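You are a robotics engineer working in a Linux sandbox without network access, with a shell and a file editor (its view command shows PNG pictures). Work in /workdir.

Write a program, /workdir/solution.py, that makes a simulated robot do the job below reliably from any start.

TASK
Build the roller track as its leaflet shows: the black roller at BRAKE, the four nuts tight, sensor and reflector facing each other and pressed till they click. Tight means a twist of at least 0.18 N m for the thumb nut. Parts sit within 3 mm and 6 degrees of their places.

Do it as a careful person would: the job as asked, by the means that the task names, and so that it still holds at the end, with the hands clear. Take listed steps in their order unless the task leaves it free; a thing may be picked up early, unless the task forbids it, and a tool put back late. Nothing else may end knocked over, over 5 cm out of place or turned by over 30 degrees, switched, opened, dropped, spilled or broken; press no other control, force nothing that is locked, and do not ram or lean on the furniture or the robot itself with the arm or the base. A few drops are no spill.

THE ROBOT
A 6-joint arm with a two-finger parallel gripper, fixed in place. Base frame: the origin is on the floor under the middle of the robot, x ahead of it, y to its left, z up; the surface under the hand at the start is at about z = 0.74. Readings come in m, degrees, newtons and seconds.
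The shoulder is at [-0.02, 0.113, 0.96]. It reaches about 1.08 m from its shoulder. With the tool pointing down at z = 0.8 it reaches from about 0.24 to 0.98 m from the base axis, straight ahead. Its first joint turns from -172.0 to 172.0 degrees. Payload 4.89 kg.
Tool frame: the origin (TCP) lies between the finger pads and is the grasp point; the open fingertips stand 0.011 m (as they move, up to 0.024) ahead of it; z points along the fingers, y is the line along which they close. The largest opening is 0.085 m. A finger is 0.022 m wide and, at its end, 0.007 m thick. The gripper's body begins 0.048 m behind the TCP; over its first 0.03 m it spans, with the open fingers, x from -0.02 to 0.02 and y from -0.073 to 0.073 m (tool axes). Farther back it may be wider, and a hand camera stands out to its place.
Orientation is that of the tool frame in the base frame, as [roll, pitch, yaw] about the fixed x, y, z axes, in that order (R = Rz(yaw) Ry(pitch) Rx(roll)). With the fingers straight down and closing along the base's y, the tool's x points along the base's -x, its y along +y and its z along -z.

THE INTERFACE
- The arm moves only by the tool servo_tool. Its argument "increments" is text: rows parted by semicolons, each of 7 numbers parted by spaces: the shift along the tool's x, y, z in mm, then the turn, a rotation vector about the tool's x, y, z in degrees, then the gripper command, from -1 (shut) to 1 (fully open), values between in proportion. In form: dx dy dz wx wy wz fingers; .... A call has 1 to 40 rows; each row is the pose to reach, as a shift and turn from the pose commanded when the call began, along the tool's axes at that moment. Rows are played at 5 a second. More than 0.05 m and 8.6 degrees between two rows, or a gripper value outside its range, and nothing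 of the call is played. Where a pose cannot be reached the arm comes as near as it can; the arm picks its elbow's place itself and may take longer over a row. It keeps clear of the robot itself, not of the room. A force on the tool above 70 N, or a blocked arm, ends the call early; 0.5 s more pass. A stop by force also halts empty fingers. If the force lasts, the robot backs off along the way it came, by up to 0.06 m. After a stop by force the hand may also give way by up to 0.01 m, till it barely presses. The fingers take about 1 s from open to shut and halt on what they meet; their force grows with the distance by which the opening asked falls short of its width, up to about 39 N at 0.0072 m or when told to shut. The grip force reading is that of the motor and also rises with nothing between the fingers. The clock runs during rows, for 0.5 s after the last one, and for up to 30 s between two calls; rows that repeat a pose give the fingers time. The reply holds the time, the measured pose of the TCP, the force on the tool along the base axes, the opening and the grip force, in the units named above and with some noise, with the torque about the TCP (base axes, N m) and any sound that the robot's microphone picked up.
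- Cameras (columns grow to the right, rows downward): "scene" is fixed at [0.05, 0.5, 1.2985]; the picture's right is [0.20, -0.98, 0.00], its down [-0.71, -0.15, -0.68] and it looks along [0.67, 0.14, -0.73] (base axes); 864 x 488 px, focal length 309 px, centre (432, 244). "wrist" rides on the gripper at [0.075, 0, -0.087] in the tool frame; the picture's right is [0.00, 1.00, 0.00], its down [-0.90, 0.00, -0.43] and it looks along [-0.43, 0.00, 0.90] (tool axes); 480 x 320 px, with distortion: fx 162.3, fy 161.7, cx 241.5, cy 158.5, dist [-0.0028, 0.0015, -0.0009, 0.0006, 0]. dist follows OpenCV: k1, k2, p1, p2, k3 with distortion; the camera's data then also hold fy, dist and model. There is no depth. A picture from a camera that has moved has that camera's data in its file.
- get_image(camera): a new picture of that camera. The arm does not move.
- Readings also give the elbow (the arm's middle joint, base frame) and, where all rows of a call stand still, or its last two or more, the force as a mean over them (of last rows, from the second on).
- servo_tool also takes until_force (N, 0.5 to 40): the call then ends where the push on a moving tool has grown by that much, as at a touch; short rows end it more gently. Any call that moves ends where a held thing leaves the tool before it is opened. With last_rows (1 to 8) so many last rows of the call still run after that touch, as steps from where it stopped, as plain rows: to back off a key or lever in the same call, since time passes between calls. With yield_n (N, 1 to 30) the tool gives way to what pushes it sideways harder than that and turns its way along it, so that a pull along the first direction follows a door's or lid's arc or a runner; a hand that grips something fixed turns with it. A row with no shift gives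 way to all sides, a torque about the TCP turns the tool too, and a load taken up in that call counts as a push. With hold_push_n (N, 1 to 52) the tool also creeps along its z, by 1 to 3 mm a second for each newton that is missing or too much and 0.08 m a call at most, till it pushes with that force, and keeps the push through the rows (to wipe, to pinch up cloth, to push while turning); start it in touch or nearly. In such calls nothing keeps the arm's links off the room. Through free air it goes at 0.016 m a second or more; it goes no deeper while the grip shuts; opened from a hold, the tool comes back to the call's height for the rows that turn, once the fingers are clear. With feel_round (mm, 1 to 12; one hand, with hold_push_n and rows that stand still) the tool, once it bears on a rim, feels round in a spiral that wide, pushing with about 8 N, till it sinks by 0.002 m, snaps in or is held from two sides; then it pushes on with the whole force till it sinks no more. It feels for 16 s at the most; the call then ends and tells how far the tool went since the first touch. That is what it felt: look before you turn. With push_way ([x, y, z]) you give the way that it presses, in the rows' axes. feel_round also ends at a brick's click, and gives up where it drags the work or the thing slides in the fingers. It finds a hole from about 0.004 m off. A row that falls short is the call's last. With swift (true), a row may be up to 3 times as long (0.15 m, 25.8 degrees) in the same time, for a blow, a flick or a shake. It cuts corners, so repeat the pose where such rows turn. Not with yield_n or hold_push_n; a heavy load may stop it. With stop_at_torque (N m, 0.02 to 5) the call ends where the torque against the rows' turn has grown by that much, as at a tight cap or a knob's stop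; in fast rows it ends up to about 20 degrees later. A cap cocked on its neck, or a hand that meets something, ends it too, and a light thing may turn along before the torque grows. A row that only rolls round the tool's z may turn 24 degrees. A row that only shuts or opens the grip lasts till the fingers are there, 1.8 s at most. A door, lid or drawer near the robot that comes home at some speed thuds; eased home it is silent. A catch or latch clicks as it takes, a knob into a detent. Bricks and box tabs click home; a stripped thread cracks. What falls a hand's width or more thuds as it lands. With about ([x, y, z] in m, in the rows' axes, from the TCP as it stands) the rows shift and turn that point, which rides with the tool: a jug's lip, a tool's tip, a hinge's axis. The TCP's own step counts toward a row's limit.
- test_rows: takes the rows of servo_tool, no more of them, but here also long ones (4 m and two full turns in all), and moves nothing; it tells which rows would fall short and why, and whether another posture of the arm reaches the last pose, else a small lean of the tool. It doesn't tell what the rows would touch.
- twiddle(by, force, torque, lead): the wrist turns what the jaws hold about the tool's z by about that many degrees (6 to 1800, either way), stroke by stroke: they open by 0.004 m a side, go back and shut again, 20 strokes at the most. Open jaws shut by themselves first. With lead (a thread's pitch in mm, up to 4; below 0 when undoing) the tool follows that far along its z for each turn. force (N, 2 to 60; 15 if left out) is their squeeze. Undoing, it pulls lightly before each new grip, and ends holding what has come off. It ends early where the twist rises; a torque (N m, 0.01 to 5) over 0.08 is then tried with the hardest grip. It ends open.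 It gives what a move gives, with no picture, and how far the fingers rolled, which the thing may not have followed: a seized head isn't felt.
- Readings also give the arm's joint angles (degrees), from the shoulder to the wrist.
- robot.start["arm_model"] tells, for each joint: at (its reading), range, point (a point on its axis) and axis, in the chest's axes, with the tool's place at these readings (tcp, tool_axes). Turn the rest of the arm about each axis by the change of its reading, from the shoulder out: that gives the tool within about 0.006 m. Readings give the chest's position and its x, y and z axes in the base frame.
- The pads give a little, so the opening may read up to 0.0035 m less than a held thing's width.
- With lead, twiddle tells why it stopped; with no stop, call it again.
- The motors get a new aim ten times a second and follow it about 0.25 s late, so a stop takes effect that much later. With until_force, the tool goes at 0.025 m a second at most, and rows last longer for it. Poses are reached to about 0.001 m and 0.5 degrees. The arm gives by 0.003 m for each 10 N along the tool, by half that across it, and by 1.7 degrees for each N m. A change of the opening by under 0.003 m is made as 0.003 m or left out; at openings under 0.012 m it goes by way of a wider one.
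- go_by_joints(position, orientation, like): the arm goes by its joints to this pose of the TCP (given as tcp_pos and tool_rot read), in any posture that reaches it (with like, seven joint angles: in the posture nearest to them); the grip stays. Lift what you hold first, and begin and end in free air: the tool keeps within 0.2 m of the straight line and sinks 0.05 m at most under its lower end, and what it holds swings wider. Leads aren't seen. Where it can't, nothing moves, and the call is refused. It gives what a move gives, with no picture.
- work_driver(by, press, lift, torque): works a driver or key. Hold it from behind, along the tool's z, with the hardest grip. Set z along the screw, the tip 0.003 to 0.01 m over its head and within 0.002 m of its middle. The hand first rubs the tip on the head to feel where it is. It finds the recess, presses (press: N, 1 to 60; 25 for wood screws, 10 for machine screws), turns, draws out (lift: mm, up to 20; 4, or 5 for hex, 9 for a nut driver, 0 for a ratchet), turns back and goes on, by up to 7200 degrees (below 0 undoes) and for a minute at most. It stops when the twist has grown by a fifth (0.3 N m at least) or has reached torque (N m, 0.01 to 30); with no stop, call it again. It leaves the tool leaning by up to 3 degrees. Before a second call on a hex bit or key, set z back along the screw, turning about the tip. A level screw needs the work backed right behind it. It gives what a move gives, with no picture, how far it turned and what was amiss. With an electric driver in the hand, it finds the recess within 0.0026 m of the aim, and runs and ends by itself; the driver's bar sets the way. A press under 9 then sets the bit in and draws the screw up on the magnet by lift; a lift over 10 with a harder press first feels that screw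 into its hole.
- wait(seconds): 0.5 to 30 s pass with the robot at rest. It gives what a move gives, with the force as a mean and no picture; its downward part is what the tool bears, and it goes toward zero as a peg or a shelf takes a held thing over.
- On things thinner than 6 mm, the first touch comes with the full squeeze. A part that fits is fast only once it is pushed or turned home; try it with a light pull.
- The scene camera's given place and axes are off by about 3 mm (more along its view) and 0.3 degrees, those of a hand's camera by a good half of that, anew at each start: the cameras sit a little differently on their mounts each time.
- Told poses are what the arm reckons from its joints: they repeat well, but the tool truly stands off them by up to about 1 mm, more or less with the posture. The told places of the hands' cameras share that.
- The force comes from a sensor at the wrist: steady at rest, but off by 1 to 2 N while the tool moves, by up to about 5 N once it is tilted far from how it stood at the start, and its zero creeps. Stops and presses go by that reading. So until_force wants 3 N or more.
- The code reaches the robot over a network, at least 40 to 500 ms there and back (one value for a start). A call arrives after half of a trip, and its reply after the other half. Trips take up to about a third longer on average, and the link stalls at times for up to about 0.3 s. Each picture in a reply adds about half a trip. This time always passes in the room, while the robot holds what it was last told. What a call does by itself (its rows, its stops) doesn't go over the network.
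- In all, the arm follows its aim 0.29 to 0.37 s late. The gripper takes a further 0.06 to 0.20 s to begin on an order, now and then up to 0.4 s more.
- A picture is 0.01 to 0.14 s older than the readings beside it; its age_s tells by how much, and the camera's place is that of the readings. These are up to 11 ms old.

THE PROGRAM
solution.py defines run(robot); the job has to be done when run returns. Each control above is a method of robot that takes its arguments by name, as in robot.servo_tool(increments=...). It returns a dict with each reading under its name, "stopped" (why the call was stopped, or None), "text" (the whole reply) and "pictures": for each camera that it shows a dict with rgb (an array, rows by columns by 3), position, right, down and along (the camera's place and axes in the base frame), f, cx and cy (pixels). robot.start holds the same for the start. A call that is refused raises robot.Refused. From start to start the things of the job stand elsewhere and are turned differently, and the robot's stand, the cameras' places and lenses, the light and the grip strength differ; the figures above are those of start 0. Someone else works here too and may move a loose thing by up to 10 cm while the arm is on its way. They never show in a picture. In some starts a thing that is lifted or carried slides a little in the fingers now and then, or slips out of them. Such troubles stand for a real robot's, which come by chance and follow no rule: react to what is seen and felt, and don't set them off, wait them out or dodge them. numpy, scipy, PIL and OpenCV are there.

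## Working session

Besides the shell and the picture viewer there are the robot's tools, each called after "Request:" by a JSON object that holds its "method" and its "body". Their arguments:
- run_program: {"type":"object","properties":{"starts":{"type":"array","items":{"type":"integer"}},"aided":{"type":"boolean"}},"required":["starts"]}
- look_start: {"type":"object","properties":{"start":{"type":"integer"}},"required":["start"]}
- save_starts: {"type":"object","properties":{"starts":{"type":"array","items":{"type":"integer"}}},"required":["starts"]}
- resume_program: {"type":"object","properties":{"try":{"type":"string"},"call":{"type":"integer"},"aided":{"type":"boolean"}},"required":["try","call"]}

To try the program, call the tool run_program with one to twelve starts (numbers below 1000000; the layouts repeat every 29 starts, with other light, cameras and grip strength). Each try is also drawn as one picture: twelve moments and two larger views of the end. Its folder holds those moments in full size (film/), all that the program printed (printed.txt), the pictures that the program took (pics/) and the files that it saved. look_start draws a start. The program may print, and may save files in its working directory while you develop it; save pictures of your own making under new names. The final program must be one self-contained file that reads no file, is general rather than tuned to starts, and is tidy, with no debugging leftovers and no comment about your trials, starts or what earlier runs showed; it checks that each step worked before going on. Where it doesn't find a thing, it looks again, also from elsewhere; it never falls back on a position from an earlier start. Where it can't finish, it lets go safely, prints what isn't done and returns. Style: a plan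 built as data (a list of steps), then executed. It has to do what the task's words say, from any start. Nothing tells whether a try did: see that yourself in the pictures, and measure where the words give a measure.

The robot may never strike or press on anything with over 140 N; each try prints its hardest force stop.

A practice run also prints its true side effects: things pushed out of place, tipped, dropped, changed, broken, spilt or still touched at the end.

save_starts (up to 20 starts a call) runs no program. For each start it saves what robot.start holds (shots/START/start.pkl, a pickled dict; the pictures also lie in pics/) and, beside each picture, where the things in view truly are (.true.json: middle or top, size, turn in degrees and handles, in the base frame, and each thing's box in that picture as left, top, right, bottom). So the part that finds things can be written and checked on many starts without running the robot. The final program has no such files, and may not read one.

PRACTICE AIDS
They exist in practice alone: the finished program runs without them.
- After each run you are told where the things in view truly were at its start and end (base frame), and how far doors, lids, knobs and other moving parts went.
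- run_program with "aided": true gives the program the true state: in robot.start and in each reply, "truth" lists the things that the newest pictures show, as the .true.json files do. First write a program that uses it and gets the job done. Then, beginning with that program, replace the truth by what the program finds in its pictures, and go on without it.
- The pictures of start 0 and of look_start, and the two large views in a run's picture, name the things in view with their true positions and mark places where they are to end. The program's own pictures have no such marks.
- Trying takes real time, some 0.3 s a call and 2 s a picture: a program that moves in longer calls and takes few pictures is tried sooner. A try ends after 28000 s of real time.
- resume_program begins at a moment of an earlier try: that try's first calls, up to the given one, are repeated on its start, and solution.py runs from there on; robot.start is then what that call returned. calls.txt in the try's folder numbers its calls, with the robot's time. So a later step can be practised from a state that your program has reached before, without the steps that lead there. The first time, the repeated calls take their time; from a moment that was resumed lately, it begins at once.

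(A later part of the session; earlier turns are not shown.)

```bash
cd /workdir && cat src/c_see.py
```

```text
# ---------------------------------------------------------------------------------------------
# Seeing
# ---------------------------------------------------------------------------------------------

MOUNT_SPREAD = (0.35, 0.35, 0.7, 0.035, 0.035, 0.035)
TABLE_COLOUR = np.array([170, 154, 125], np.float32)


def colour_masks(rgb):
    """Sorts the pixels by colour, with the table top as the measure of cast and brightness."""
    logs = np.log(rgb + 8)
    warm, yellowish = logs[..., 0] - logs[..., 1], logs[..., 1] - logs[..., 2]
    tan = (warm > 0) & (warm < 0.25) & (yellowish > 0.12) & (yellowish < 0.36) & (rgb[..., 0] > 70)
    table = np.median(rgb[tan], 0) if tan.mean() > 0.02 else TABLE_COLOUR
    even = rgb * (TABLE_COLOUR / table).astype(np.float32)
    hue, saturation, value = cv2.split(cv2.cvtColor(even, cv2.COLOR_RGB2HSV))
    bare = (hue > 24) & (hue < 56) & (saturation > 0.16) & (saturation < 0.42) & (value > 55)
    around = [cv2.blur(cv2.blur(v, (41, 41)), (41, 41)) for v in (value * bare, bare.astype(np.float32))]
    light = value / ((around[0] + 0.5) / (around[1] + 0.5 / TABLE_COLOUR[0]))
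    vivid = value * saturation > 25
    neutral = (saturation < 0.15) | ((hue > 150) & (hue < 280) & (saturation < 0.36))
    return {"table": bare,
            "blue": vivid & (hue > 200) & (hue < 240) & (saturation > 0.42),
            "red": vivid & ((hue > 340) | (hue < 13)) & (saturation > 0.3),
            "orange": vivid & (hue >= 13) & (hue < 31) & (saturation > 0.42),
            "yellow": vivid & (hue > 33) & (hue < 60) & (saturation > 0.41 + 0.5 * np.clip(1 - light, 0, 0.5)),
            "white": (saturation < 0.17) & (light > 1.08),
            "dark": ~vivid & ((light < 0.36) | (neutral & (light < 0.8))),
            "grey": neutral}


class View:
    """A picture with its camera. told is the camera's pose as the robot gives it."""

    def __init__(self, picture, mount=Pose()):
        axes = np.array([picture["right"], picture["down"], picture["along"]]).T
        self.told = Pose(1000 * np.array(picture["position"]), Rotation.from_matrix(axes).as_matrix())
        self.eye = self.told * mount
        self.focal = np.array([picture["f"], picture.get("fy", picture["f"])], float)
        self.centre = np.array([picture["cx"], picture["cy"]], float)
        self.dist = np.array(picture.get("dist", np.zeros(5)), float)
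        self.rgb = cv2.GaussianBlur(picture["rgb"].astype(np.float32), (0, 0), 0.6)
        self.colours = colour_masks(self.rgb)
        self.free = np.zeros(self.rgb.shape[:2], bool)
        self.free[3:-3, 3:-3] = True

    def project(self, points):
        q = (points - self.eye.p) @ self.eye.R
        x, y = (np.clip(q[..., i] / np.maximum(q[..., 2], 1e-3), -4, 4) for i in (0, 1))
        r = x * x + y * y
        k1, k2, p1, p2, k3 = self.dist
        m = 1 + r * (k1 + r * (k2 + r * k3))
        bent = [x * m + 2 * p1 * x * y + p2 * (r + 2 * x * x), y * m + p1 * (r + 2 * y * y) + 2 * p2 * x * y]
        return np.stack(bent, -1) * self.focal + self.centre

    def ground(self, pixels, height):
        """Where the rays through these pixels come down to this height."""
        flat = (np.asarray(pixels, float) - self.centre) / self.focal
        rays = np.c_[flat, np.ones(len(flat))] @ self.eye.R.T
        return self.eye.p + rays * ((height - self.eye.p[2]) / np.minimum(rays[:, 2:], -1e-3))

    def at(self, mask, points):
        """The mask's values where the points appear; nought outside the picture."""
        pixels = np.rint(self.project(points)).astype(int)
        inside = np.all((pixels >= 0) & (pixels < mask.shape[::-1]), -1)
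        pixels[~inside] = 0
        return mask[pixels[..., 1], pixels[..., 0]] * inside

    def cover(self, hulls, grow=0):
        """The pixels covered by the convex hulls of these sets of points."""
        mask = np.zeros(self.free.shape, np.uint8)
        for points in hulls:
            if np.any((points - self.eye.p) @ self.eye.R[:, 2] > 5):
                cv2.fillConvexPoly(mask, cv2.convexHull(np.rint(16 * self.project(points)).astype(np.int32)), 1, shift=4)
        return (cv2.dilate(mask, np.ones((2 * grow + 1,) * 2)) if grow else mask) > 0

    def outline(self, shape, pose, grow=0):
        return self.cover([pose(corners) for corners in shape.corners], grow)

    def mask_hand(self, tool, opening, grow):
        """Leaves the gripper out of the picture's free part."""
        boxes = [np.array(list(product(*box))) for box in hand_boxes(opening)[:7]]
        boxes[6] = np.array(list(product((-20, 20), (-30, 30), (-80, -50))))
        for knuckle, side in ((2, -1), (5, 1)):
            foot = [(15, side * y, -72) for y in (0, 66)]
            boxes[knuckle] = np.vstack([boxes[knuckle], foot])
            boxes[knuckle][-2, 1] = side * min(opening / 2, 10)
        self.free &= ~self.cover([tool(box) for box in boxes], grow)


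def match_edges(view, shape, pose, reach, others):
    """For the model's visible edge points: the image's normals, how far along them the nearest
    edge lies, and how clear it is."""
    eye = pose.inv(view.eye.p)
    points, along = shape.edges(eye)
    keep = view.at(view.free, pose(points))
    points, along = points[keep], along[keep]
    keep = ~shape.hides(eye, points)
    points, along = pose(points[keep]), along[keep] @ pose.R.T
    for other, place in others:
        keep = ~other.hides(place.inv(view.eye.p), place.inv(points), 1.5)
        points, along = points[keep], along[keep]
    pixels = view.project(points)
    tangents = unit(view.project(points + 0.5 * along) - pixels)
    normals = tangents[:, ::-1] * [1, -1]
    pairs = cKDTree(pixels).query_pairs(2.6, output_type="ndarray")
    gaps = pixels[pairs[:, 0]] - pixels[pairs[:, 1]]
    crowded = pairs[np.abs(np.einsum("nkc,nc->nk", normals[pairs], gaps)).max(1) > 0.9]
    keep = ~np.isin(np.arange(len(points)), crowded)
    if not keep.any():
        return None
    points, pixels, tangents, normals = points[keep], pixels[keep], tangents[keep], normals[keep]
    steps = np.arange(-reach - 1, reach + 1.1, 0.5)
    lines = pixels[:, None] + steps[:, None] * normals[:, None]
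    profile = 0
    for k in (-1, 0, 1):
        spots = (lines + k * tangents[:, None]).astype(np.float32)
        profile = profile + cv2.remap(view.rgb, spots, None, cv2.INTER_CUBIC, borderMode=cv2.BORDER_REPLICATE) / 3
    slope = np.linalg.norm(profile[:, 2:] - profile[:, :-2], axis=2)
    before, here, after, steps = slope[:, :-2], slope[:, 1:-1], slope[:, 2:], steps[2:-2]
    merit = ((here >= before) & (here > after)) * np.sqrt(here) * np.exp(-(steps / reach) ** 2)
    best = np.arange(len(points)), merit.argmax(1)
    bend = np.minimum(before[best] - 2 * here[best] + after[best], -1e-6)
    offsets = steps[best[1]] + np.clip(0.25 * (before[best] - after[best]) / bend, -0.5, 0.5)
    return points, normals, offsets, np.clip((here[best] - 3) / 14, 0, 1) * (merit[best] > 0)


def fit(views, shape, pose, spread, axes=np.eye(3), reaches=(4, 3, 2, 2, 1.5), others=(), attached=(), mount=None):
    """Moves the pose, along the given axes and as freely as spread allows, till the model's edges
    lie on those seen. Attached things move with it; others only hide. With mount, the camera's
    error of mounting is fitted as well. Returns the pose, the share of the edges that agree
    (rare directions count more), and the mount."""
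    spread = np.r_[spread, np.zeros(6) if mount is None else MOUNT_SPREAD]
    stiffness, total, agreement = 1 / np.maximum(spread, 1e-5) ** 2, np.zeros(12), 0.0
    for reach in reaches:
        normal, pull, shares = np.diag(stiffness), -stiffness * total, []
        group = [(shape, pose)] + [(thing.kind.shape, pose * thing.pose) for thing in attached]
        hiding = group + [(thing.kind.shape, thing.pose) for thing in others]
        for view in views:
            found = [match_edges(view, *member, reach, [h for h in hiding if h is not member]) for member in group]
            if not any(found):
                continue
            points, normals, offsets, clear = map(np.concatenate, zip(*filter(None, found)))
            q = view.eye.inv(points)
            lateral = normals * view.focal / q[:, 2:]
            g = np.c_[lateral, -np.sum(lateral * q[:, :2], 1) / q[:, 2]]
            world = g @ view.eye.R.T
            jacobian = np.c_[world @ axes, np.radians(np.cross(points - pose.p, world)) @ axes,
                             -g, -np.radians(np.cross(q, g))]
            weights = clear / (1 + (offsets / max(0.45, 0.35 * reach)) ** 2)
            normal += jacobian.T @ (jacobian * weights[:, None])
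            pull += jacobian.T @ (weights * offsets)
            rarity = np.sum(normals @ np.linalg.inv(normals.T @ normals + 3 * np.eye(2)) * normals, 1)
            shares.append(rarity @ ((np.abs(offsets) < 0.7) & (clear > 0.1)) / rarity.sum())
        if not shares:
            return pose, 0.0, mount
        step = np.linalg.solve(normal, pull)
        total += step
        pose, agreement = pose.moved(step[:6], axes), np.mean(shares)
        if mount is not None:
            mount = mount * Pose.of(step[6:])
            for view in views:
                view.eye = view.told * mount
    return pose, agreement, mount


def best_fit(view, shape, guesses, spread, enough, **how):
    """Fits from one guess after the other, till one agrees well enough."""
    best = None, -1
    for guess in guesses:
        pose, agreement, _ = fit([view], shape, guess, spread, **how)
        if agreement > best[1] + 0.05:
            best = pose, agreement
        if best[1] > enough:
            break
    return best


def colour_share(view, kind, pose, others=()):
    """How much of the part's visible outline has the part's colour."""
    inside = view.cover([pose(kind.shape.corners[0])]) & view.free
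    for other in others:
        inside &= ~view.outline(other.kind.shape, other.pose)
    return (inside & view.colours[kind.colour]).sum() / max(inside.sum(), 20)


def evidence(views, kind, pose):
    """The pixels that show arrow, window and seam where this pose puts them, less those that don't."""
    total = 0.0
    for view, marks in product(views, (kind.marks, SEAM)):
        points = pose(marks[:, :3])
        sight = view.eye.p - points
        facing = np.sum(unit(sight) * (marks[:, 3:] @ pose.R.T), 1)
        pixels = np.maximum(facing - 0.2, 0) * view.focal.prod() / np.sum(sight ** 2, 1)
        pixels *= view.at(view.free, points) & ~kind.shape.hides(pose.inv(view.eye.p), marks[:, :3])
        if marks is SEAM:
            red = np.array([view.at(view.rgb[..., 0], points + z * pose.R[:, 2]) for z in (-3, -0.6, 0.6, 3)]) + 5
            total += 2 * pixels @ np.clip(12 * (1 - red[1:3].min(0) / red[::3].min(0)), -1, 1)
        else:
            total += pixels @ np.where(view.at(view.colours[kind.colour], points), -1, 1)
    return total


def attitudes(views, thing, table):
    """The ways a block could lie on its footprint, the likeliest first."""
    lying = abs(thing.pose.R[2, 2]) < 0.5
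    yaw = heading(thing.pose.R[:, 2 if lying else 0])
    found = []
    for rest in thing.kind.rests:
        if (abs(rest.R[2, 2]) < 0.5) == lying:
            for quarter in range(0, 360, 180 if lying else 90):
                R = turn(Z, yaw + quarter - heading(rest.R[:, 2 if lying else 0]))
                pose = Pose([*thing.pose.p[:2], table], R) * rest
                pose, agreement, _ = fit(views, thing.kind.shape, pose, (9, 9, 1, 2, 2, 9), reaches=(3, 2, 1.5))
                found.append(Thing(thing.kind, pose, evidence(views, thing.kind, pose) + 100 * agreement))
    return sorted(found, key=lambda thing: -thing.score)


def match_blob(view, kind, rest, blob, usable):
    """The pose, lying as rest does, whose outline best covers a blob, and how well it does."""
    rows, columns = np.nonzero(blob)
    spots = view.ground(np.c_[columns, rows], rest.p[2])
    middle = np.r_[spots[:, :2].mean(0), 0]
    corners = kind.shape.corners[0]
    pad = 10 + int(0.3 * max(np.ptp(rows), np.ptp(columns)))
    top, left = max(rows.min() - pad, 0), max(columns.min() - pad, 0)
    window = np.s_[top:rows.max() + pad, left:columns.max() + pad]
    seen, counted = blob[window], usable[window]

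    def placed(v):
        return Pose(middle + [v[0], v[1], 0], turn(Z, v[2])) * rest

    def misfit(v):
        mask = np.zeros(seen.shape, np.uint8)
        pixels = view.project(placed(v)(corners)) - (left, top)
        cv2.fillConvexPoly(mask, cv2.convexHull(np.rint(16 * pixels).astype(np.int32)), 1, shift=4)
        mask = (mask > 0) & counted
        return -(mask & seen).sum() / (mask | seen).sum()

    longest = heading(np.linalg.svd(spots[:, :2] - middle[:2], full_matrices=False)[2][0])
    start = min(([0, 0, longest + a] for a in range(0, 180, 15)), key=misfit)
    simplex = start + np.vstack([np.zeros(3), np.diag([5, 5, 5])])
    best = minimize(misfit, start, method="Nelder-Mead", options={"initial_simplex": simplex, "maxfev": 60})
    return placed(best.x), -best.fun


def detect(view, kind, table, hidden):
    """The parts of this kind that lie on the table, outside the hidden pixels."""
    usable = view.free & ~hidden
    mask = (view.colours[kind.colour] & usable).astype(np.uint8)
    if kind.colour == "dark":
        mask = cv2.morphologyEx(mask, cv2.MORPH_OPEN, np.ones((3, 3)))
    mask = cv2.morphologyEx(mask, cv2.MORPH_CLOSE, np.ones((3, 3)))
    blobs, labels, stats, middles = cv2.connectedComponentsWithStats(mask)
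    size = np.sort(np.ptp(kind.shape.corners[0], axis=0))
    things = []
    for i in range(1, blobs):
        sight = view.ground(middles[i:i + 1], table + 15)[0] - view.eye.p
        area = stats[i, 4] * (sight @ view.eye.R[:, 2]) ** 3 / np.linalg.norm(sight) / view.focal.prod()
        if stats[i, 4] < 20 or angle(sight, -Z) > 62 or not 0.35 * size[0] * size[1] < area < 2.2 * size[1] * size[2]:
            continue
        blob = labels == i
        near, far = (cv2.dilate(blob.astype(np.uint8), np.ones((k, k))) > 0 for k in (7, 17))
        if view.colours["table"][far & ~near & usable].sum() < 0.2 * (far & ~near & usable).sum():
            continue
        tried, best = [], None
        for rest in kind.rests:
            extent = np.ptp(kind.shape.corners[0] @ rest.R.T, axis=0)[2].round()
            if extent in tried:
                continue
            tried.append(extent)
            pose, overlap = match_blob(view, kind, rest + table * Z, blob, usable)
            if overlap < 0.4:
                continue
            pose, agreement, _ = fit([view], kind.shape, pose, kind.spread)
            whole = view.at(usable, pose(kind.shape.corners[0])).mean()
            thing = Thing(kind, pose, (overlap + 2 * agreement) / 3 * whole ** 0.5, np.linalg.norm(sight))
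            thing.dbg = (round(overlap, 2), round(agreement, 2), round(whole, 2))  #D
            if best is None or thing.score > best.score:
                best = thing
        if best is not None and best.score > 0.55:
            things.append(best)
    return things


def frame_guess(view, table):
    """Where grey bars round two windows of bare table show, or None. The ends aren't told apart."""
    cell = 5
    middle = view.ground([view.centre], table)[0]
    grid = np.stack(np.meshgrid(*[np.arange(-950, 950, cell)] * 2, [0]), -1)[:, :, 0] + middle + 35 * Z
    plan = (view.at(view.colours["grey"] & view.free, grid).astype(np.float32)
            - view.at(view.colours["table"] & view.free, grid))
    u, v = np.meshgrid(*[np.arange(-230, 231, cell)] * 2)
    best, found = 0.8, None
    for yaw in range(0, 180, 3):
        x, y = np.abs(np.tensordot(turn(Z, -yaw)[:2, :2], [u, v], 1))
        bars = (x < 180) & (y < 68) & ((y > 52) | (x < 11) | (x > 155))
        bare = ((x > 25) & (x < 135) & (y < 35)) | ((x < 180) & (y > 85) & (y < 110))
        scores = cv2.matchTemplate(plan, (bars / bars.sum() - bare / bare.sum()).astype(np.float32), cv2.TM_CCORR)
        row, column = np.unravel_index(scores.argmax(), scores.shape)
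        if scores.max() > best:
            best, found = scores.max(), Pose(grid[row + len(u) // 2, column + len(u) // 2] - 35 * Z, turn(Z, yaw))
    frame_guess.best = best  #D
    return found
```

```bash
cd /workdir && cat src/d_arm.py src/e_bench.py
```

```text
# ---------------------------------------------------------------------------------------------
# Moving
# ---------------------------------------------------------------------------------------------

class Arm:
    """Moves the tool along straight lines, within the range of the elbow and the wrist."""

    WRIST, OFFSET, LINK = 242, 134, 100     # TCP to wrist centre, and on to the forearm's end
    STRETCH, ROLL = 812, 168

    def __init__(self, robot):
        self.robot, start = robot, robot.start
        self.shoulder = 1000 * np.add(start["chest position"], start["arm_model"]["point"][0])
        self.opening = 85.0
        self.note(start)

    def note(self, reply):
        self.reply, self.width = reply, 1000 * reply["grip_width"]
        self.pose = Pose(1000 * np.array(reply["tcp_pos"]),
                         Rotation.from_euler("xyz", reply["tool_rot"], degrees=True).as_matrix())
        return reply["stopped"]

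    def wrist(self, p, z):
        """For a TCP and its z: the first wrist joint's two ends, and the second one's axis."""
        centre = p - self.WRIST * z
        out = centre - self.shoulder
        side = turn(Z, heading(out) - np.degrees(np.arcsin(min(self.OFFSET / np.hypot(*out[:2]), 1)))) @ Y
        axis = unit(np.cross(z, side))
        return centre - self.LINK * axis - np.outer((self.OFFSET, 0), side), axis

    def posture(self, pose):
        """How far the arm is stretched, and the last joint's angle."""
        x, z = pose.R[:, 0], pose.R[:, 2]
        ends, axis = self.wrist(pose.p, z)
        return np.linalg.norm(ends[0] - self.shoulder), np.degrees(np.arctan2(np.cross(x, axis) @ z, -axis @ x))

    def reaches(self, *poses):
        return all(220 < stretch < self.STRETCH and abs(roll) < self.ROLL for stretch, roll in map(self.posture, poses))

    def drawn_in(self, pose):
        """The pose, brought toward the shoulder as far as it takes to reach it."""
        excess = max(self.posture(pose)[0] - self.STRETCH, 0)
        return pose + 1.08 * excess * unit((self.shoulder - pose.p) * (1, 1, 0))

    def path(self, start, goal, step):
        """The poses of the rows. The last joint turns evenly, so it never passes its limits."""
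        rolls = self.posture(start)[1], self.posture(goal)[1]

        def between(t):
            p, z = start.p + t * (goal.p - start.p), unit(start.R[:, 2] + t * (goal.R[:, 2] - start.R[:, 2]))
            x = turn(z, rolls[0] + t * (rolls[1] - rolls[0])) @ -self.wrist(p, z)[1]
            return self.drawn_in(Pose(p, np.c_[x, np.cross(z, x), z]))

        rows = 1
        while True:
            poses = [between(k / rows) for k in range(1, rows)] + [goal]
            steps = np.array([(a.inv * b).six for a, b in zip([start] + poses, poses)])
            worst = np.max(np.linalg.norm(steps.reshape(-1, 2, 3), axis=2) / (step, 7.5))
            if worst <= 1:
                return poses
            rows = max(rows + 1, int(rows * worst))

    def play(self, poses, **options):
        """Plays the poses as rows; tells why they were stopped, or None."""
        for i in range(0, len(poses), 40):
            rows = [[*(self.pose.inv * pose).six, self.opening / 42.5 - 1] for pose in poses[i:i + 40]]
            text = "; ".join(" ".join(f"{value:.3f}" for value in row) for row in rows)
            if self.note(self.robot.servo_tool(increments=text, **options)):
                break
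        return self.reply["stopped"]

    def through(self, *goals, step=35, **options):
        poses = []
        for start, goal in zip((self.pose,) + goals, goals):
            poses += self.path(start, goal, step)
        return self.play(poses + poses[-1:], **options)

    def move(self, *goals, **options):
        """A move on which nothing is to be met."""
        if self.through(*goals, **options):
            raise Trouble(self.reply["stopped"])
        if np.linalg.norm(self.pose.p - goals[-1].p) > 15:
            raise Trouble("the arm didn't get where it was sent")

    def touch(self, goal, force=6, step=2):
        """Goes slowly toward the goal till the tool meets something; tells whether it did."""
        return bool(self.through(goal, step=step, until_force=force))

    def fingers(self, opening):
        self.opening = float(np.clip(opening, 0, 85))
        self.play([self.pose])

    def push(self, force, seconds, **options):
        """Pushes along the tool's z."""
        return self.play([self.pose] * round(5 * seconds), hold_push_n=force, **options)


# ---------------------------------------------------------------------------------------------
# What stands where
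# ---------------------------------------------------------------------------------------------

class Bench:
    """The frame, the parts on and round it, and the part in the hand, as last seen."""

    def __init__(self, arm):
        self.arm, self.mount, self.table = arm, Pose(), TABLE_HEIGHT
        self.camera = arm.pose.inv * View(arm.robot.start["pictures"]["wrist"]).told
        self.frame = None
        self.front = None       # the frame's first pose, with its y pointing away from the robot
        self.loose, self.fixtures = [], []
        self.mounted = {}       # seat: pose in the frame's axes
        self.held = None        # its pose is in the tool's axes

    def picture(self):
        view = View(self.arm.robot.get_image(camera="wrist")["pictures"]["wrist"], self.mount)
        view.tool = view.told * self.camera.inv
        view.mask_hand(view.tool, self.arm.width, 7 if self.front is None else 3)
        return view

    def facing(self, target, azimuth, distance, tilt=0):
        """The tool's pose that has the target in the middle of the picture."""
        R = down(azimuth) @ turn(Y, tilt)
        return Pose(target - R @ self.camera(distance * Z), R)

    def toward_robot(self):
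        return heading(-self.front.R[:, 1])

    def on_frame(self):
        return [Thing(seat.kind, self.frame * pose) for seat, pose in self.mounted.items()]

    def in_hand(self, view):
        return [Thing(self.held.kind, view.tool * self.held.pose)] if self.held else []

    def obstacles(self, but=None):
        things = [Thing(TRACK, self.frame)] + self.on_frame() + self.loose + self.fixtures
        return [thing for thing in things if thing is not but]

    def clearance(self, tool, opening, obstacles):
        """How near the hand and the wrist come to the table or to an obstacle."""
        points = tool(hand_points(round(opening)))
        joint = self.arm.wrist(tool.p, tool.R[:, 2])[0]
        least = min(points[:, 2].min() - self.table + 1.5, joint[:, 2].min() - self.table - 65)
        for thing in obstacles:
            shape = thing.kind.shape
            least = min(least, shape.distance(thing.pose.inv(points)), shape.distance(thing.pose.inv(joint)) - 65)
        return least

    def measure_frame(self, view):
        """Follows the frame, which can slide; tells how well it agrees with the picture."""
        close_fitting = [Thing(seat.kind, pose) for seat, pose in self.mounted.items() if seat.kind not in ROLLERS]
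        others = [thing for thing in self.on_frame() if thing.kind in ROLLERS] + self.in_hand(view)
        guesses = [self.frame * Pose((x, y, 0)) for x, y in product((0, -4, 4), repeat=2)]
        pose, agreement = best_fit(view, FRAME, guesses, (5, 5, 0.1, 0.02, 0.02, 0.5), 0.72,
                                   others=others, attached=close_fitting)
        if agreement > 0.55:
            self.frame = Pose([*pose.p[:2], self.table], turn(Z, heading(pose.R[:, 0])))
        return agreement

    def measure_held(self, view):
        """Measures how the part sits in the fingers, where it can slide and tip."""
        kind, pads = self.held.kind, Pose(15 * Z)
        slips = sorted(product(range(-15, 16, 5), (0, -9, 9, -18, 18) if kind.play[4] else (0,)),
                       key=lambda slip: abs(slip[0]) + abs(slip[1]) / 2)
        guesses = [view.tool * Pose(pads.p + x * X, turn(Y, tip)) * pads.inv * self.held.pose for x, tip in slips]
        pose, agreement = best_fit(view, kind.shape, guesses, kind.play, kind.clarity, axes=view.tool.R)
        self.held.pose = view.tool.inv * pose
        self.share = colour_share(view, kind, pose)  #D
        return agreement

    def observe(self):
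        """Takes a picture and brings what is known of the loose parts up to date."""
        view = self.picture()
        covering = [Thing(TRACK, self.frame)] + self.on_frame() + self.in_hand(view)
        hidden = view.cover([thing.pose(c) for thing in covering for c in thing.kind.shape.corners], 2)
        for thing in list(self.loose):
            kind = thing.kind
            points = thing.pose(kind.shape.edges(thing.pose.inv(view.eye.p))[0])
            if view.at(view.free & ~hidden, points).mean() > 0.5 and angle(thing.pose.p - view.eye.p, -Z) < 55:
                others = covering + [other for other in self.loose if other is not thing
                                     and np.linalg.norm(other.pose.p - thing.pose.p) < 90]
                pose, agreement, _ = fit([view], kind.shape, thing.pose, kind.spread, others=others)
                if agreement < 0.5 or colour_share(view, kind, pose, others) < 0.45:
                    self.loose.remove(thing)
                    continue
                distance = np.linalg.norm(pose.p - view.eye.p)
                if distance < 1.3 * thing.seen_from:
                    thing.pose, thing.seen_from, thing.score = pose, distance, agreement
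        for thing in self.loose:
            hidden |= view.outline(thing.kind.shape, thing.pose, 2)
        for kind in KINDS:
            self.loose += [thing for thing in detect(view, kind, self.table, hidden) if self.plausible(thing)]
        return view

    def plausible(self, thing):
        """Whether a find lies at arm's length, before the leaflet, and where nothing else does."""
        x, y, _ = self.front.inv(thing.pose.p)
        return (np.hypot(*(thing.pose.p - self.arm.shoulder)[:2]) < 1150 and y < (130 if abs(x) < 215 else 260)
                and all(np.linalg.norm(thing.pose.p - other.pose.p) > 14 for other in self.loose))
```

```bash
cd /workdir && cat src/f_job.py
```

```text
# ---------------------------------------------------------------------------------------------
# Building
# ---------------------------------------------------------------------------------------------

@dataclass(eq=False)
class Seat:
    name: str
    kind: Kind
    pose: Pose          # in the frame's axes
    entry: float        # how far above its seat the part first meets the frame
    fasten: object = None


class Builder:
    HOVER = 70

    def __init__(self, robot):
        self.robot, self.arm = robot, Arm(robot)
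        self.bench = Bench(self.arm)

    # Getting about

    def travel(self, goal):
        """Up, across and down. Wide turns are made away from the leaflet."""
        arm, bench = self.arm, self.bench
        change = np.linalg.norm((arm.pose.inv * goal).six.reshape(2, 3), axis=1)
        stops = []
        if np.hypot(*(goal.p - arm.pose.p)[:2]) > 25 or change[1] > 20:
            hang = FINGERTIP + (0 if bench.held is None else 22)
            stops = [pose + max(bench.table + 118 + hang - pose.p[2], 0) * Z for pose in (arm.pose, goal)]
            if change[1] > 35:
                stops[1:1] = [pose + bench.front.R[:, 1] * min(-40 - bench.front.inv(pose.p)[1], 0) for pose in stops]
        arm.move(*map(arm.drawn_in, stops + [goal]))

    def look_at(self, target, distance, azimuth=None, tilt=0):
        """Goes where the target shows in the middle of the picture, as far as the arm reaches."""
        azimuth = heading(self.arm.shoulder - target) if azimuth is None else azimuth
        pose = self.arm.drawn_in(self.bench.facing(target, azimuth, distance, tilt))
        while self.bench.clearance(pose, self.arm.opening, self.bench.obstacles()) < 20:
            pose = self.arm.drawn_in(pose + 15 * Z)
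        self.travel(pose)

    # The frame

    def find_frame(self):
        arm, bench = self.arm, self.bench
        foot, ahead = np.r_[arm.shoulder[:2], bench.table], heading(arm.pose.p - arm.shoulder)
        for swing in (0, 40, -40, 80, -80):
            target = foot + turn(Z, ahead + swing) @ (720, 0, 0)
            for _ in range(2):
                arm.move(arm.drawn_in(bench.facing(target, heading(foot - target), 520, 8)))
                view = bench.picture()
                guess = frame_guess(view, bench.table)
                if guess is None:
                    break
                target = guess.p
            else:
                pose, agreement, _ = max((fit([view], FRAME, guess * half, ON_TABLE, reaches=(5, 4, 3, 3, 2, 2))
                                          for half in spins(Z, (0, 180))), key=lambda found: found[1])
                if agreement > 0.7:
                    bench.frame = pose
                    bench.front = pose * Pose(R=turn(Z, 0 if pose.R[:, 1] @ (pose.p - foot) > 0 else 180))
                    bench.fixtures.append(Thing(LEAFLET, bench.front))
                    return
        raise Trouble("the frame isn't to be seen")

    def calibrate(self):
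        """Looks at the frame from several sides, which shows how the camera sits on the hand."""
        bench, views = self.bench, []
        for swing, distance, tilt in ((0, 400, 20), (-85, 250, 0), (-35, 230, -15), (35, 240, 22), (85, 250, 0)):
            self.look_at(bench.front((0, -15, 45)), distance, bench.toward_robot() + swing, tilt)
            views.append(bench.picture())
            views[-1].mask_hand(views[-1].tool, self.arm.width, 8)
        pose, agreement, mount = fit(views, FRAME, bench.frame, (9, 9, 0.2, 0.04, 0.04, 3), mount=bench.mount,
                                     reaches=(6, 5, 4, 3, 2, 2, 1.5, 1.5))
        if agreement < 0.7:
            raise Trouble("the pictures of the frame don't agree")
        bench.mount, bench.table = mount, pose.p[2]
        bench.frame = Pose(pose.p, turn(Z, heading(pose.R[:, 0])))

    def survey(self):
        for x in (-330, 0, 330):
            self.look_at(self.bench.front((x, -70, 0)), 420, self.bench.toward_robot(), 10)
            self.bench.observe()

    def draw_frame_near(self):
        """Slides the frame toward the robot if a stud or peg is out of the upright hand's reach."""
        arm, bench = self.arm, self.bench
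        inward = unit((arm.shoulder - bench.frame.p) * (1, 1, 0))
        farthest = [(x, y, STUD_TOP + 45) for x, y in STUDS] + [(PEG_X, y, PEG_TOP + 60) for y in (-PEG_Y, PEG_Y)]
        excess = max(arm.posture(Pose(p, down(0)))[0] for p in bench.frame(farthest)) - arm.STRETCH
        if excess < 0:
            return
        bar = Pose(bench.frame((0, 0, 33)), down(bench.toward_robot()))
        arm.opening = 45
        self.travel(bar + 90 * Z)
        if arm.touch(bar, step=5):
            raise Trouble("the hand met something over the frame's middle bar")
        arm.fingers(0)
        if abs(arm.width - 21) > 4:
            raise Trouble("the fingers missed the frame's middle bar")
        pull = min(excess + 6, 42)
        arm.through(arm.pose + (pull + 3) * inward, arm.pose + pull * inward, step=3)
        bench.frame = bench.frame + (arm.pose.p - bar.p) * (1, 1, 0)
        self.let_go(45)
        self.look_at(bench.frame((0, 0, 45)), 260)
        if bench.measure_frame(bench.picture()) < 0.55:
            raise Trouble("the frame isn't where it was drawn")

    # Finding a part

    def find(self, kind):
        """A loose part of this kind, seen from near by."""
        bench = self.bench
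        for _ in range(6):
            known = [thing for thing in bench.loose if thing.kind is kind]
            if not known:
                self.survey()
                continue
            thing = min(known, key=lambda thing: np.linalg.norm(thing.pose.p - bench.frame.p) - 400 * thing.score)
            if kind.marks is not None and not thing.sure:
                self.study(thing)
            if thing in bench.loose:
                return thing
        raise Trouble(f"no {kind.name} is to be seen")

    def study(self, thing):
        """Looks at a sensor or reflector from several sides till it is clear how it lies."""
        arm, bench, views = self.arm, self.bench, []
        lengthwise = heading(thing.pose.R[:, 2 if abs(thing.pose.R[2, 2]) < 0.5 else 0])
        outward = heading(thing.pose.p - arm.shoulder)
        sides = [lengthwise + swing for swing in (35, 215, -35, 145) if abs(wrap(lengthwise + swing - outward)) > 32]
        arm.opening = 70
        for azimuth in sides:
            self.look_at(thing.pose.p, 185, azimuth, -18)
            views.append(bench.observe())
            if thing not in bench.loose:
                return
            ranked = attitudes(views, thing, bench.table)
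            if len(views) > 1 and ranked[0].score > ranked[1].score + 20:
                break
        thing.pose, thing.sure = ranked[0].pose, True

    def free_spot(self):
        """A patch of bare table before the frame."""
        bench = self.bench
        self.look_at(bench.front((0, -200, 0)), 380, bench.toward_robot(), 15)
        view = bench.observe()
        patch = np.array([(x, y, 0) for x, y in product(range(-45, 46, 9), repeat=2)])
        spots = bench.front([(x, y, 0) for x, y in product(range(-260, 261, 20), range(-300, -130, 20))])

        def merit(spot):
            room = min(thing.kind.shape.distance(thing.pose.inv([spot + 20 * Z])) for thing in bench.obstacles())
            bare = view.at(view.colours["table"] & view.free, spot + patch).mean()
            return 600 * bare + room - 0.1 * np.linalg.norm(spot - bench.front((0, -220, 0)))

        return np.r_[max(spots, key=merit)[:2], bench.table]

    # Choosing grasps

    def hold_cost(self, tool, opening, obstacles):
        """How tight and awkward it is to come and go with the tool in this pose."""
        poses = [tool * Pose(-back * Z) for back in (0, 22, self.HOVER)]
        if not self.arm.reaches(tool + 30 * Z, *poses):
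            return np.inf
        room = min(self.bench.clearance(pose, opening, obstacles) for pose in poses)
        return np.inf if room < 0.5 else 4 * max(4 - room, 0) + abs(self.arm.posture(tool)[1] - 20) / 30

    def route(self, thing, seat, stations=()):
        """The cheapest way to the seat, as (pose, grasp) for each taking and each putting. If no
        grasp fits both ends, the part is put down at stations on the way."""
        kind, obstacles = thing.kind, self.bench.obstacles(but=thing)
        seats = [self.bench.frame * seat.pose * symmetry for symmetry in kind.symmetries]
        grasps = kind.grasps + (kind.turning if stations else [])
        queue, done, order = [], set(), count()

        def offer(cost, chain, poses, grasps):
            for pose, grasp in product(poses, grasps):
                lean = angle(pose.R @ grasp.tool.R[:, 2], -Z)
                if lean < 58:
                    heappush(queue, (cost + grasp.cost + lean * lean / 150, next(order), False, chain + [(pose, grasp)]))

        offer(0, [], [thing.pose * symmetry for symmetry in kind.symmetries], grasps)
        while queue:
            cost, _, checked, chain = heappop(queue)
            (pose, grasp), holding = chain[-1], len(chain) % 2
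            state = id(grasp if holding else pose)
            if state in done or cost == np.inf:
                continue
            if not checked:
                opening = grasp.width + (RELEASE if pose in seats else 2 * kind.margin)
                heappush(queue, (cost + self.hold_cost(pose * grasp.tool, opening, obstacles), next(order), True, chain))
                continue
            done.add(state)
            if pose in seats:
                return chain
            if holding:
                offer(cost, chain, seats if grasp in kind.grasps else [], [grasp])
                offer(cost + 40, chain, stations, [grasp])
            else:
                offer(cost, chain, [pose], grasps)
        return None

    # Taking and putting

    def take(self, thing, pose, grasp):
        arm, bench, name = self.arm, self.bench, thing.kind.name
        relative = thing.pose.inv * pose * grasp.tool
        arm.opening = grasp.width + 2 * thing.kind.margin
        for _ in range(3):
            aim = thing.pose * relative
            self.travel(aim * Pose(-self.HOVER * Z))
            bench.observe()
            if thing not in bench.loose:
                raise Trouble(f"the {name} isn't where it was")
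            if np.abs((aim.inv * thing.pose * relative).six).max() < 6:
                break
        aim = thing.pose * relative
        arm.move(aim * Pose(-45 * Z), step=10)
        if arm.touch(aim * Pose(-12 * Z), step=4) or arm.touch(aim):
            raise Trouble(f"the fingers met something at the {name}")
        arm.fingers(0)
        bench.loose.remove(thing)
        if not -7 < arm.width - grasp.width < 3:
            arm.fingers(max(grasp.width, arm.width) + 2 * thing.kind.margin)
            raise Trouble(f"the fingers missed the {name}")
        bench.held, self.taken_at = Thing(thing.kind, grasp.tool.inv), aim
        if thing.kind in ROLLERS and thing.pose.p[2] > bench.table + 18:
            bench.fixtures.append(Thing(CRADLE, thing.pose))
        arm.move(aim + 20 * Z, arm.drawn_in(aim * Pose(-30 * Z) + 20 * Z), step=8)
        self.look_in_hand()

    def look_in_hand(self):
        bench = self.bench
        view = bench.picture()
        if bench.measure_held(view) < bench.held.kind.clarity - 0.2:
            raise Trouble(f"the {bench.held.kind.name} sits badly in the fingers")
        return view

    def hover(self, place, height):
        """Brings the held part over a place in the frame's axes, and returns the tool's pose there."""
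        bench = self.bench
        for _ in range(4):
            aim = bench.frame * place * bench.held.pose.inv
            self.travel(aim + height * Z)
            if bench.measure_frame(self.look_in_hand()) < 0.55:
                raise Trouble("the frame isn't where it was")
            better = bench.frame * place * bench.held.pose.inv
            if np.abs((aim.inv * better).six).max() < 2.5:
                break
        return better

    def let_go(self, opening):
        arm = self.arm
        arm.fingers(opening)
        self.bench.held = None
        arm.move(arm.pose * Pose(-25 * Z), arm.drawn_in(arm.pose * Pose(-self.HOVER * Z)), step=10)

    def put_down(self, pose):
        """Sets the held part down on the table."""
        arm, bench, kind = self.arm, self.bench, self.bench.held.kind
        self.travel(pose * bench.held.pose.inv + 25 * Z)
        self.look_in_hand()
        aim = pose * bench.held.pose.inv
        arm.move(aim + 12 * Z, step=5)
        arm.touch(aim + -8 * Z, force=4, step=1)
        self.let_go(arm.width + 2 * kind.margin)
        bench.loose.append(Thing(kind, pose))

    def insert(self, seat, place):
        arm, bench = self.arm, self.bench
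        aim = self.hover(place, seat.entry + 16)
        for height in (9, 5.5, 3):
            arm.move(aim + (seat.entry + height) * Z, step=3)
        arm.touch(aim + -2 * Z, step=1.5)
        if seat.fasten:
            seat.fasten(self, seat, aim)
        elif arm.pose.p[2] > aim.p[2] + 2.5:
            arm.push(15, 1, feel_round=4, push_way=list(-arm.pose.R[2]))
            arm.touch(arm.pose + (aim.p[2] - 2 - arm.pose.p[2]) * Z, step=1.5)
            if arm.pose.p[2] > aim.p[2] + 2.5:
                raise Trouble(f"the {seat.kind.name} doesn't go home")
        self.let_go(arm.width + RELEASE)
        bench.mounted[seat] = place

    def screw(self, seat, aim):
        arm, bench = self.arm, self.bench
        arm.push(8, 1, feel_round=3)
        arm.note(self.robot.twiddle(by=420, force=15, torque=0.27, lead=1))
        arm.opening, bench.held = arm.width, None
        arm.touch(Pose([*arm.pose.p[:2], bench.table + RAIL_TOP + 3.5 + FINGERTIP], arm.pose.R))
        for _ in range(4):
            if arm.note(self.robot.twiddle(by=1800, force=15, torque=0.27, lead=1)):
                break

    def press(self, seat, aim):
        arm = self.arm
        for force in (15, 25, 35, 45):
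            arm.push(force, 2)
            if "click" in arm.reply["text"]:
                break

    def check(self, seat):
        bench = self.bench
        view = bench.picture()
        bench.measure_frame(view)
        place = bench.frame * bench.mounted[seat]
        others = [Thing(TRACK, bench.frame)] + bench.on_frame()[:-1]
        pose, agreement, _ = fit([view], seat.kind.shape, place, (2, 2, 1, 0.3, 0.3, 1), bench.frame.R, others=others)
        log("  checked", round(agreement, 2), round(colour_share(view, seat.kind, pose), 2), fmt(bench.frame.R.T @ (pose.p - place.p)))  #D

    def mount(self, seat):
        bench = self.bench
        for _ in range(5):
            thing = self.find(seat.kind)
            chain = self.route(thing, seat)
            if chain is None:
                spot = self.free_spot()
                stations = [Pose(spot, turn(Z, yaw)) * rest for rest in seat.kind.rests for yaw in range(0, 360, 30)]
                chain = self.route(thing, seat, stations)
            if chain is None:
                break
            place = bench.frame.inv * chain[1][0]
            self.take(thing, *chain[0])
            if len(chain) == 2:
                self.insert(seat, place)
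                return self.check(seat)
            self.put_down(chain[1][0])
        raise Trouble(f"the {seat.kind.name} can't be got at")

    def recover(self):
        """Backs off, takes a held part back to where it lay, and looks round."""
        arm, bench = self.arm, self.bench
        if bench.held and arm.width < 5:
            bench.held = None
        if bench.held is None:
            arm.fingers(max(arm.opening, arm.width + RELEASE))
        arm.move(arm.drawn_in(arm.pose + 50 * Z if bench.held else arm.pose * Pose(-self.HOVER * Z)), step=8)
        if bench.held:
            self.travel(self.taken_at + 35 * Z)
            arm.touch(self.taken_at, force=4, step=1.5)
            self.let_go(arm.width + 2 * bench.held.kind.margin)
        if bench.frame is not None:
            arm.opening = 85
            self.look_at(np.r_[arm.pose.p[:2], bench.table], 330)
            bench.observe()

    def withdraw(self):
        self.arm.opening = 85
        self.look_at(self.bench.front((0, -60, 45)), 380, self.bench.toward_robot())
        self.bench.picture()


def seats():
    """The parts' places, in the leaflet's order."""
    found = [Seat("black roller at BRAKE", BLACK_ROLLER, Pose((SLOTS[0], 0, 46)), 17)]
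    found += [Seat(f"blue roller {i}", BLUE_ROLLER, Pose((x, 0, 46)), 17) for i, x in enumerate(SLOTS[1:], 1)]
    found += [Seat(f"guide rail {i}", RAIL, Pose((-8, y, 68)), 28) for i, y in enumerate((60, -60), 1)]
    found += [Seat(f"thumb nut {i}", NUT, Pose((x, y, RAIL_TOP + 7.4)), 12, Builder.screw)
              for i, (x, y) in enumerate(STUDS, 1)]
    return found + [Seat("end stop", END_STOP, Pose((PIN_X, 0, 62)), 20),
                    Seat("reflector", REFLECTOR, Pose((PEG_X, PEG_Y, 82), turn(Z, 180)), 14, Builder.press),
                    Seat("sensor", SENSOR, Pose((PEG_X, -PEG_Y, 82)), 14, Builder.press)]


def plan():
    """The steps: a name, what does it, and with what."""
    return ([("find the frame", Builder.find_frame), ("calibrate the camera", Builder.calibrate),
             ("find the parts", Builder.survey), ("bring the frame within reach", Builder.draw_frame_near)]
            + [(seat.name, Builder.mount, seat) for seat in seats()]
            + [("clear the hand", Builder.withdraw)])


def run(robot):
    builder, steps = Builder(robot), plan()
    for i, (name, action, *arguments) in enumerate(steps):
        for attempt in range(5):
            try:
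                if attempt:
                    builder.recover()
                action(builder, *arguments)
                break
            except Trouble as trouble:
                print(f"{name}: {trouble}"[:90])
        else:
            print("Not done:", ", ".join(step[0] for step in steps[i:])[:60])
            return
```

```bash
cd /workdir && cat src/z_debug.py && cat dev/lib.py dev/ov.py dev/lg.py dev/t7.py dev/ed.py dev/build.py && ls runs runs/010_start0 | head -60
```

```text
# ---- debug ----
import time, pickle, traceback, functools
np.set_printoptions(precision=2, suppress=True, linewidth=200)
LOG = open("log.txt", "a", buffering=1)
DBG = dict(calls=0, view=None, depth=0)
def log(*a): print(*a, file=LOG)
def fmt(v): return "[" + " ".join(f"{x:.2f}" for x in np.ravel(v)) + "]"
class Spy:
    def __init__(s, r): s.r = r; s.start = r.start; s.Refused = r.Refused
    def __getattr__(s, n):
        def call(**k):
            DBG["calls"] += 1
            d = getattr(s.r, n)(**k)
            if n != "get_image":
                b = DBG["b"].bench; F = b.frame or Pose()
                extra = [l for l in d["text"].split("\n") if l.split(":")[0] not in ("clock", "tcp_pos", "tool_rot", "force", "ft_torque", "grip_width", "grasp_force", "joint angles", "elbow", "chest position", "chest axes", "mean force") and not l.startswith("joints allow")]
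                log(f"   #{DBG['calls']} t{d['clock']:.0f} {n[:5]}", {a: v for a, v in k.items() if a != "increments"} or "", k.get("increments", "").count(";") + 1, "p", fmt(F.inv(1000 * np.array(d["tcp_pos"]))), "F", np.round(F.R.T @ d["force"], 1), "w", round(1000 * d["grip_width"], 1), "|".join(extra).replace("the force on the tool changed by as much as was asked; the commanded pose now lies on the row's line, as far along as the tool got","touch"))
                DBG["t"] = d["clock"]
            else: DBG["truth"] = d.get("truth"); DBG["pic"] = d["pictures"]["wrist"]
            return d
        return call
def flush_view():
    v = DBG["view"]
    if v is None: return
    DBG["view"] = None; b = DBG["b"].bench
    th = ([Thing(TRACK, b.frame)] + b.on_frame() if b.frame else []) + b.loose + b.in_hand(v)
    pickle.dump(dict(pic=v.pic, truth=v.truth, mount=b.mount.six, table=b.table, tool=v.tool.six, width=v.width, held=b.held is not None, things=[(t.kind.name, t.pose.six) for t in th]), open(f"v{v.n:03d}.pkl", "wb"))
def wrapm(cls, name, after=None, before=None):
    f = getattr(cls, name)
    @functools.wraps(f)
    def g(self, *a, **k):
        if before: before(self, *a, **k)
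        t = time.process_time(); r = f(self, *a, **k); DBG["dt"] = time.process_time() - t
        if after: after(self, r, *a, **k)
        return r
    setattr(cls, name, g)
def _pic(b, v): v.n = DBG["calls"]; v.width = b.arm.width; v.pic = DBG['pic']; v.truth = DBG['truth']; DBG["view"] = v; log(f"   #{v.n} picture")
wrapm(Bench, "picture", _pic, lambda b: flush_view())
wrapm(Arm, "play", None, lambda *a, **k: flush_view())
wrapm(Arm, "through", lambda s, r, *g, **k: log("        err", fmt((g[-1].inv * s.pose).six)))
wrapm(Bench, "measure_frame", lambda b, r, v: log("  frame", round(r, 2), fmt(b.frame.six[[0, 1, 5]])))
wrapm(Bench, "measure_held", lambda b, r, v: log("  held", round(r, 2), round(b.share, 2), fmt(np.r_[b.held.pose.p - DBG["h"].p, Pose(R=b.held.pose.R @ DBG["h"].R.T).six[3:]])), lambda b, v: DBG.update(h=b.held.pose))
def _obs(b, v):
    desc = lambda t: f"{t.kind.name}{np.round(b.front.inv(t.pose.p)).astype(int)}{t.score:.2f}{tuple(float(x) for x in getattr(t, 'dbg', ()))}"
    log(f"  observe {DBG['dt']:.1f}s", len(b.loose), "new:", *[desc(t) for t in b.loose if t not in DBG["l"]], "gone:", *[desc(t) for t in DBG["l"] if t not in b.loose])
wrapm(Bench, "observe", _obs, lambda b: DBG.update(l=list(b.loose)))
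wrapm(Builder, "calibrate", lambda s, r: log(" mount", fmt(s.bench.mount.six), "table", round(s.bench.table, 2), fmt(s.bench.frame.six)))
wrapm(Builder, "route", lambda s, r, thing, *a: log(f" route {DBG['dt']:.1f}s", thing.kind.name, np.round(s.bench.front.inv(thing.pose.p)), r and [(round(angle((p * g.tool).R[:, 2], -Z)), round(s.arm.posture(p * g.tool)[1]), g.cost) for p, g in r]))
for _n in ("mount", "take", "insert", "put_down", "study", "survey", "draw_frame_near", "free_spot", "check", "recover"):
    wrapm(Builder, _n, None, lambda s, *a, _n=_n, **k: log(("== " if _n == "mount" else " ") + _n, *[getattr(x, "name", "") for x in a]))
wrapm(Builder, "__init__", lambda s, r, robot: DBG.update(b=s))
_att = attitudes
def attitudes(*a):
    r = _att(*a); log("  attitudes", [(round(t.score), np.round(t.pose.R[2]).astype(int).tolist()) for t in r[:4]]); return r
_ti = Trouble.__init__
def _tinit(s, *a): _ti(s, *a); log("!! TROUBLE", *a)
Trouble.__init__ = _tinit
_run = run
def run(robot):
    try: _run(Spy(robot))
    except Exception: log(traceback.format_exc()); print(traceback.format_exc()[-600:])
    flush_view(); log("END", DBG.get("t"), DBG["calls"], time.process_time())
import glob,pickle,json,time,sys,os
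os.environ['OPENBLAS_NUM_THREADS']='1'
from PIL import Image
exec(''.join(open(f).read() for f in sorted(glob.glob('/workdir/src/[a-y]_*.py'))))
np.set_printoptions(precision=2,suppress=True,linewidth=170)
def load(f):
    if f.endswith('.png'):
        p=json.load(open(f[:-4]+'.json')); p['rgb']=np.array(Image.open(f).convert('RGB')); return p
    d=pickle.load(open(f,'rb')); return d['pictures']['wrist']
def toolof(d): return Pose(1000*np.array(d['tcp_pos']),Rotation.from_euler('xyz',d['tool_rot'],degrees=True).as_matrix())
_d=pickle.load(open('/workdir/shots/0/start.pkl','rb')); M0=toolof(_d).inv*View(_d['pictures']['wrist']).told
def wv(f,mount=Pose(),w=85,grow=4):
    v=View(load(f),mount); v.tool=v.told*M0.inv; v.mask_hand(v.tool,w,grow); return v
PAL=dict(table=(120,110,60),grey=(110,120,140),white=(255,255,255),dark=(0,0,0),blue=(0,0,255),red=(255,0,0),orange=(255,130,0),yellow=(255,255,0))
def classes(v):
    im=np.full(v.rgb.shape,(200,0,200),np.uint8)
    for k,c in PAL.items(): im[v.colours[k]]=c
    im[~v.free]//=2; im[~v.free,1]+=60
    return im
def draw(v,items,sc=2,im=None):
    im=cv2.resize(v.rgb.clip(0,255).astype(np.uint8) if im is None else im,None,fx=sc,fy=sc,interpolation=cv2.INTER_CUBIC)
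    for shape,pose in items:
        e=pose.inv(v.eye.p); P,_=shape.edges(e); P=P[~shape.hides(e,P)]
        for p in np.rint((v.project(pose(P))+.5)*sc-.5).astype(int):
            if 0<=p[0]<im.shape[1] and 0<=p[1]<im.shape[0]: im[p[1],p[0]]=(0,255,0)
    return im
def sheet(ims,cols,name='c'):
    H=max(i.shape[0] for i in ims);W=max(i.shape[1] for i in ims)
    ims=[np.pad(i,((0,H-i.shape[0]),(0,W-i.shape[1]),(0,0))) for i in ims]
    while len(ims)%cols: ims.append(ims[0]*0)
    Image.fromarray(np.vstack([np.hstack(ims[i:i+cols]) for i in range(0,len(ims),cols)])).save(f'/workdir/dev/{name}.png')
ALL={k.name:k for k in KINDS+[TRACK]}
def rundir(r): return sorted(glob.glob(f'/workdir/runs/{r}'))[-1] if '_' in r else sorted(glob.glob(f'/workdir/runs/*_start{r}'))[-1]
def rv(r,n):
    r=rundir(r); d=pickle.load(open(f'{r}/v{n:03d}.pkl','rb'))
    v=View(d.get('pic') or load(sorted(glob.glob(f'{r}/pics/*wrist.png'))[1+sorted(glob.glob(f'{r}/v*.pkl')).index(f'{r}/v{n:03d}.pkl')]),Pose.of(d['mount'])); v.tool=Pose.of(d['tool']); v.mask_hand(v.tool,d['width'],3)
    v.things=[Thing(ALL[k],Pose.of(p)) for k,p in d['things']]; v.table=d['table']; v.truth=d.get('truth'); v.held=d['held']; v.width=d['width']; return v
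def overlay(v,sc,things=None,im=None):
    things=v.things if things is None else things
    im=cv2.resize(v.rgb.clip(0,255).astype(np.uint8) if im is None else im,None,fx=sc,fy=sc,interpolation=cv2.INTER_CUBIC)
    for t in things:
        e=t.pose.inv(v.eye.p); P,_=t.kind.shape.edges(e); P=t.pose(P[~t.kind.shape.hides(e,P)])
        P=P[v.at(v.free,P)]
        for o in things:
            if o is not t and len(P): P=P[~o.kind.shape.hides(o.pose.inv(v.eye.p),o.pose.inv(P))]
        for p in np.rint((v.project(P)+.5)*sc-.5).astype(int):
            if 0<=p[0]<im.shape[1] and 0<=p[1]<im.shape[0]: im[p[1],p[0]]=(0,255,0) if t.kind is TRACK else (0,255,255)
    return im
from lib import *
# ov.py scale cols run:n[c|r][@x0,y0,x1,y1] ...
sc=float(sys.argv[1]); ims=[]; run=None; crop=None
for a in sys.argv[3:]:
    if '@' in a: a,c=a.split('@'); crop=[int(int(x)*sc) for x in c.split(',')] if c else None
    if ':' in a: run,a=a.split(':')
    v=rv(run,int(a.rstrip('cr')))
    im=overlay(v,sc,[] if a[-1] in 'rc' else None,classes(v) if a[-1]=='c' else None)
    if crop: im=im[crop[1]:crop[3],crop[0]:crop[2]].copy()
    cv2.putText(im,f'{run}:{a}',(3,14),0,.5,(255,0,255),1); ims.append(im)
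sheet(ims,int(sys.argv[2]))
import sys,re,glob
# lg.py run  from to (call numbers) | T before after (around troubles) 
r=sys.argv[1]; r=sorted(glob.glob('/workdir/runs/'+(r if '_' in r else '*_start'+r)))[-1]
L=[l.rstrip() for l in open(r+'/log.txt') if not l.startswith('        err') or '-e' in sys.argv]
def short(l):
    l=l.replace("{'until_force': ","{uf").replace('servo','s').replace('the commanded pose is now the measured one','').replace('stopped in row','stop').replace('  ',' ')
    return re.sub(r'(\.\d)\d',r'\1',l)[:330] if l.lstrip().startswith('#') else l[:330]
if sys.argv[2]=='T':
    b,a=int(sys.argv[3]),int(sys.argv[4]); T=[i for i,l in enumerate(L) if l.startswith('!!')][:int(sys.argv[5]) if len(sys.argv)>5 and sys.argv[5][0]!='-' else 99]
    idx=sorted({j for i in T for j in range(max(0,i-b),min(len(L),i+a+1))})
    for k,j in enumerate(idx):
        if k and idx[k-1]!=j-1: print('...')
        print(short(L[j]))
else:
    n=0
    for l in L:
        m=re.match(r'\s+#(\d+)',l)
        if m: n=int(m.group(1))
        if int(sys.argv[2])<=n<=int(sys.argv[3]): print(short(l))
from lib import *
from types import SimpleNamespace as NS
run='009_start0'
def bench(v):
    b=Bench.__new__(Bench); b.frame=v.things[0].pose; b.table=v.table; th=v.things[1:]
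    b.held=Thing(th[-1].kind,v.tool.inv*th[-1].pose) if v.held else None
    b.mounted={Seat('',t.kind,None,0):b.frame.inv*t.pose for t in (th[:-1] if v.held else th) if t.pose.p[2]>v.table+40}
    return b
if __name__=='__main__':
  for n in (29,143,175,251,258,279,297):
    v=rv(run,n); b=bench(v); t=time.time(); F=b.frame
    a=b.measure_frame(v); print(n,round(a,2),(F.inv*b.frame).six,round(time.time()-t,2),end=' ')
    if b.held: h=b.held.pose; a=b.measure_held(v); print(round(a,2),round(b.share,2),b.held.pose.p-h.p,round(time.time()-t,2),end='')
    print()
  for ns in ((260,),(262,),(260,262),(260,262,264,266),(286,),(288,),(286,288)):
    vs=[rv(run,n) for n in ns]; t=[t for t in vs[-1].things if t.kind is REFLECTOR][0]
    print(ns,[(round(x.score),np.round(x.pose.R[2]).astype(int).tolist()) for x in attitudes(vs,t,vs[0].table)[:4]])
def sub(p,*pairs):
    p='/workdir/src/'+p; s=open(p).read()
    for a,b in zip(pairs[::2],pairs[1::2]):
        assert s.count(a)>=1,(p,a); s=s.replace(a,b)
    open(p,'w').write(s)
def repl(p,start,end,new):
    p='/workdir/src/'+p; s=open(p).read(); i=s.index(start); j=s.index(end,i+len(start)) if end else len(s)
    open(p,'w').write(s[:i]+new+s[j:])
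import glob,sys
final=len(sys.argv)>1 and sys.argv[1]=='final'
s=''.join(open(f).read() for f in sorted(glob.glob('/workdir/src/[a-y]_*.py')))
if final: s=''.join(l for l in s.splitlines(True) if not l.rstrip().endswith('#D'))
else: s+=open('/workdir/src/z_debug.py').read()
compile(s,'solution.py','exec'); open('/workdir/solution.py','w').write(s); print(len(s.splitlines()),'lines')
runs:
002_start1
004_start0
005_start0
006_start0
007_start1
007_start2
007_start3
007_start4
007_start5
007_start6
008_start0
009_start0
009_start3
010_start0
010_start1
010_start2
010_start3
010_start4
010_start5
011_start1

runs/010_start0:
calls.txt
film
film.png
log.txt
pics
printed.txt
solution.py
v002.pkl
v004.pkl
v006.pkl
v008.pkl
v010.pkl
v012.pkl
v014.pkl
v016.pkl
v018.pkl
v020.pkl
v022.pkl
v028.pkl
v030.pkl
v037.pkl
v039.pkl
v045.pkl
v047.pkl
v054.pkl
v056.pkl
v062.pkl
v064.pkl
v071.pkl
v073.pkl
v079.pkl
v081.pkl
v088.pkl
v090.pkl
v096.pkl
v098.pkl
v105.pkl
```

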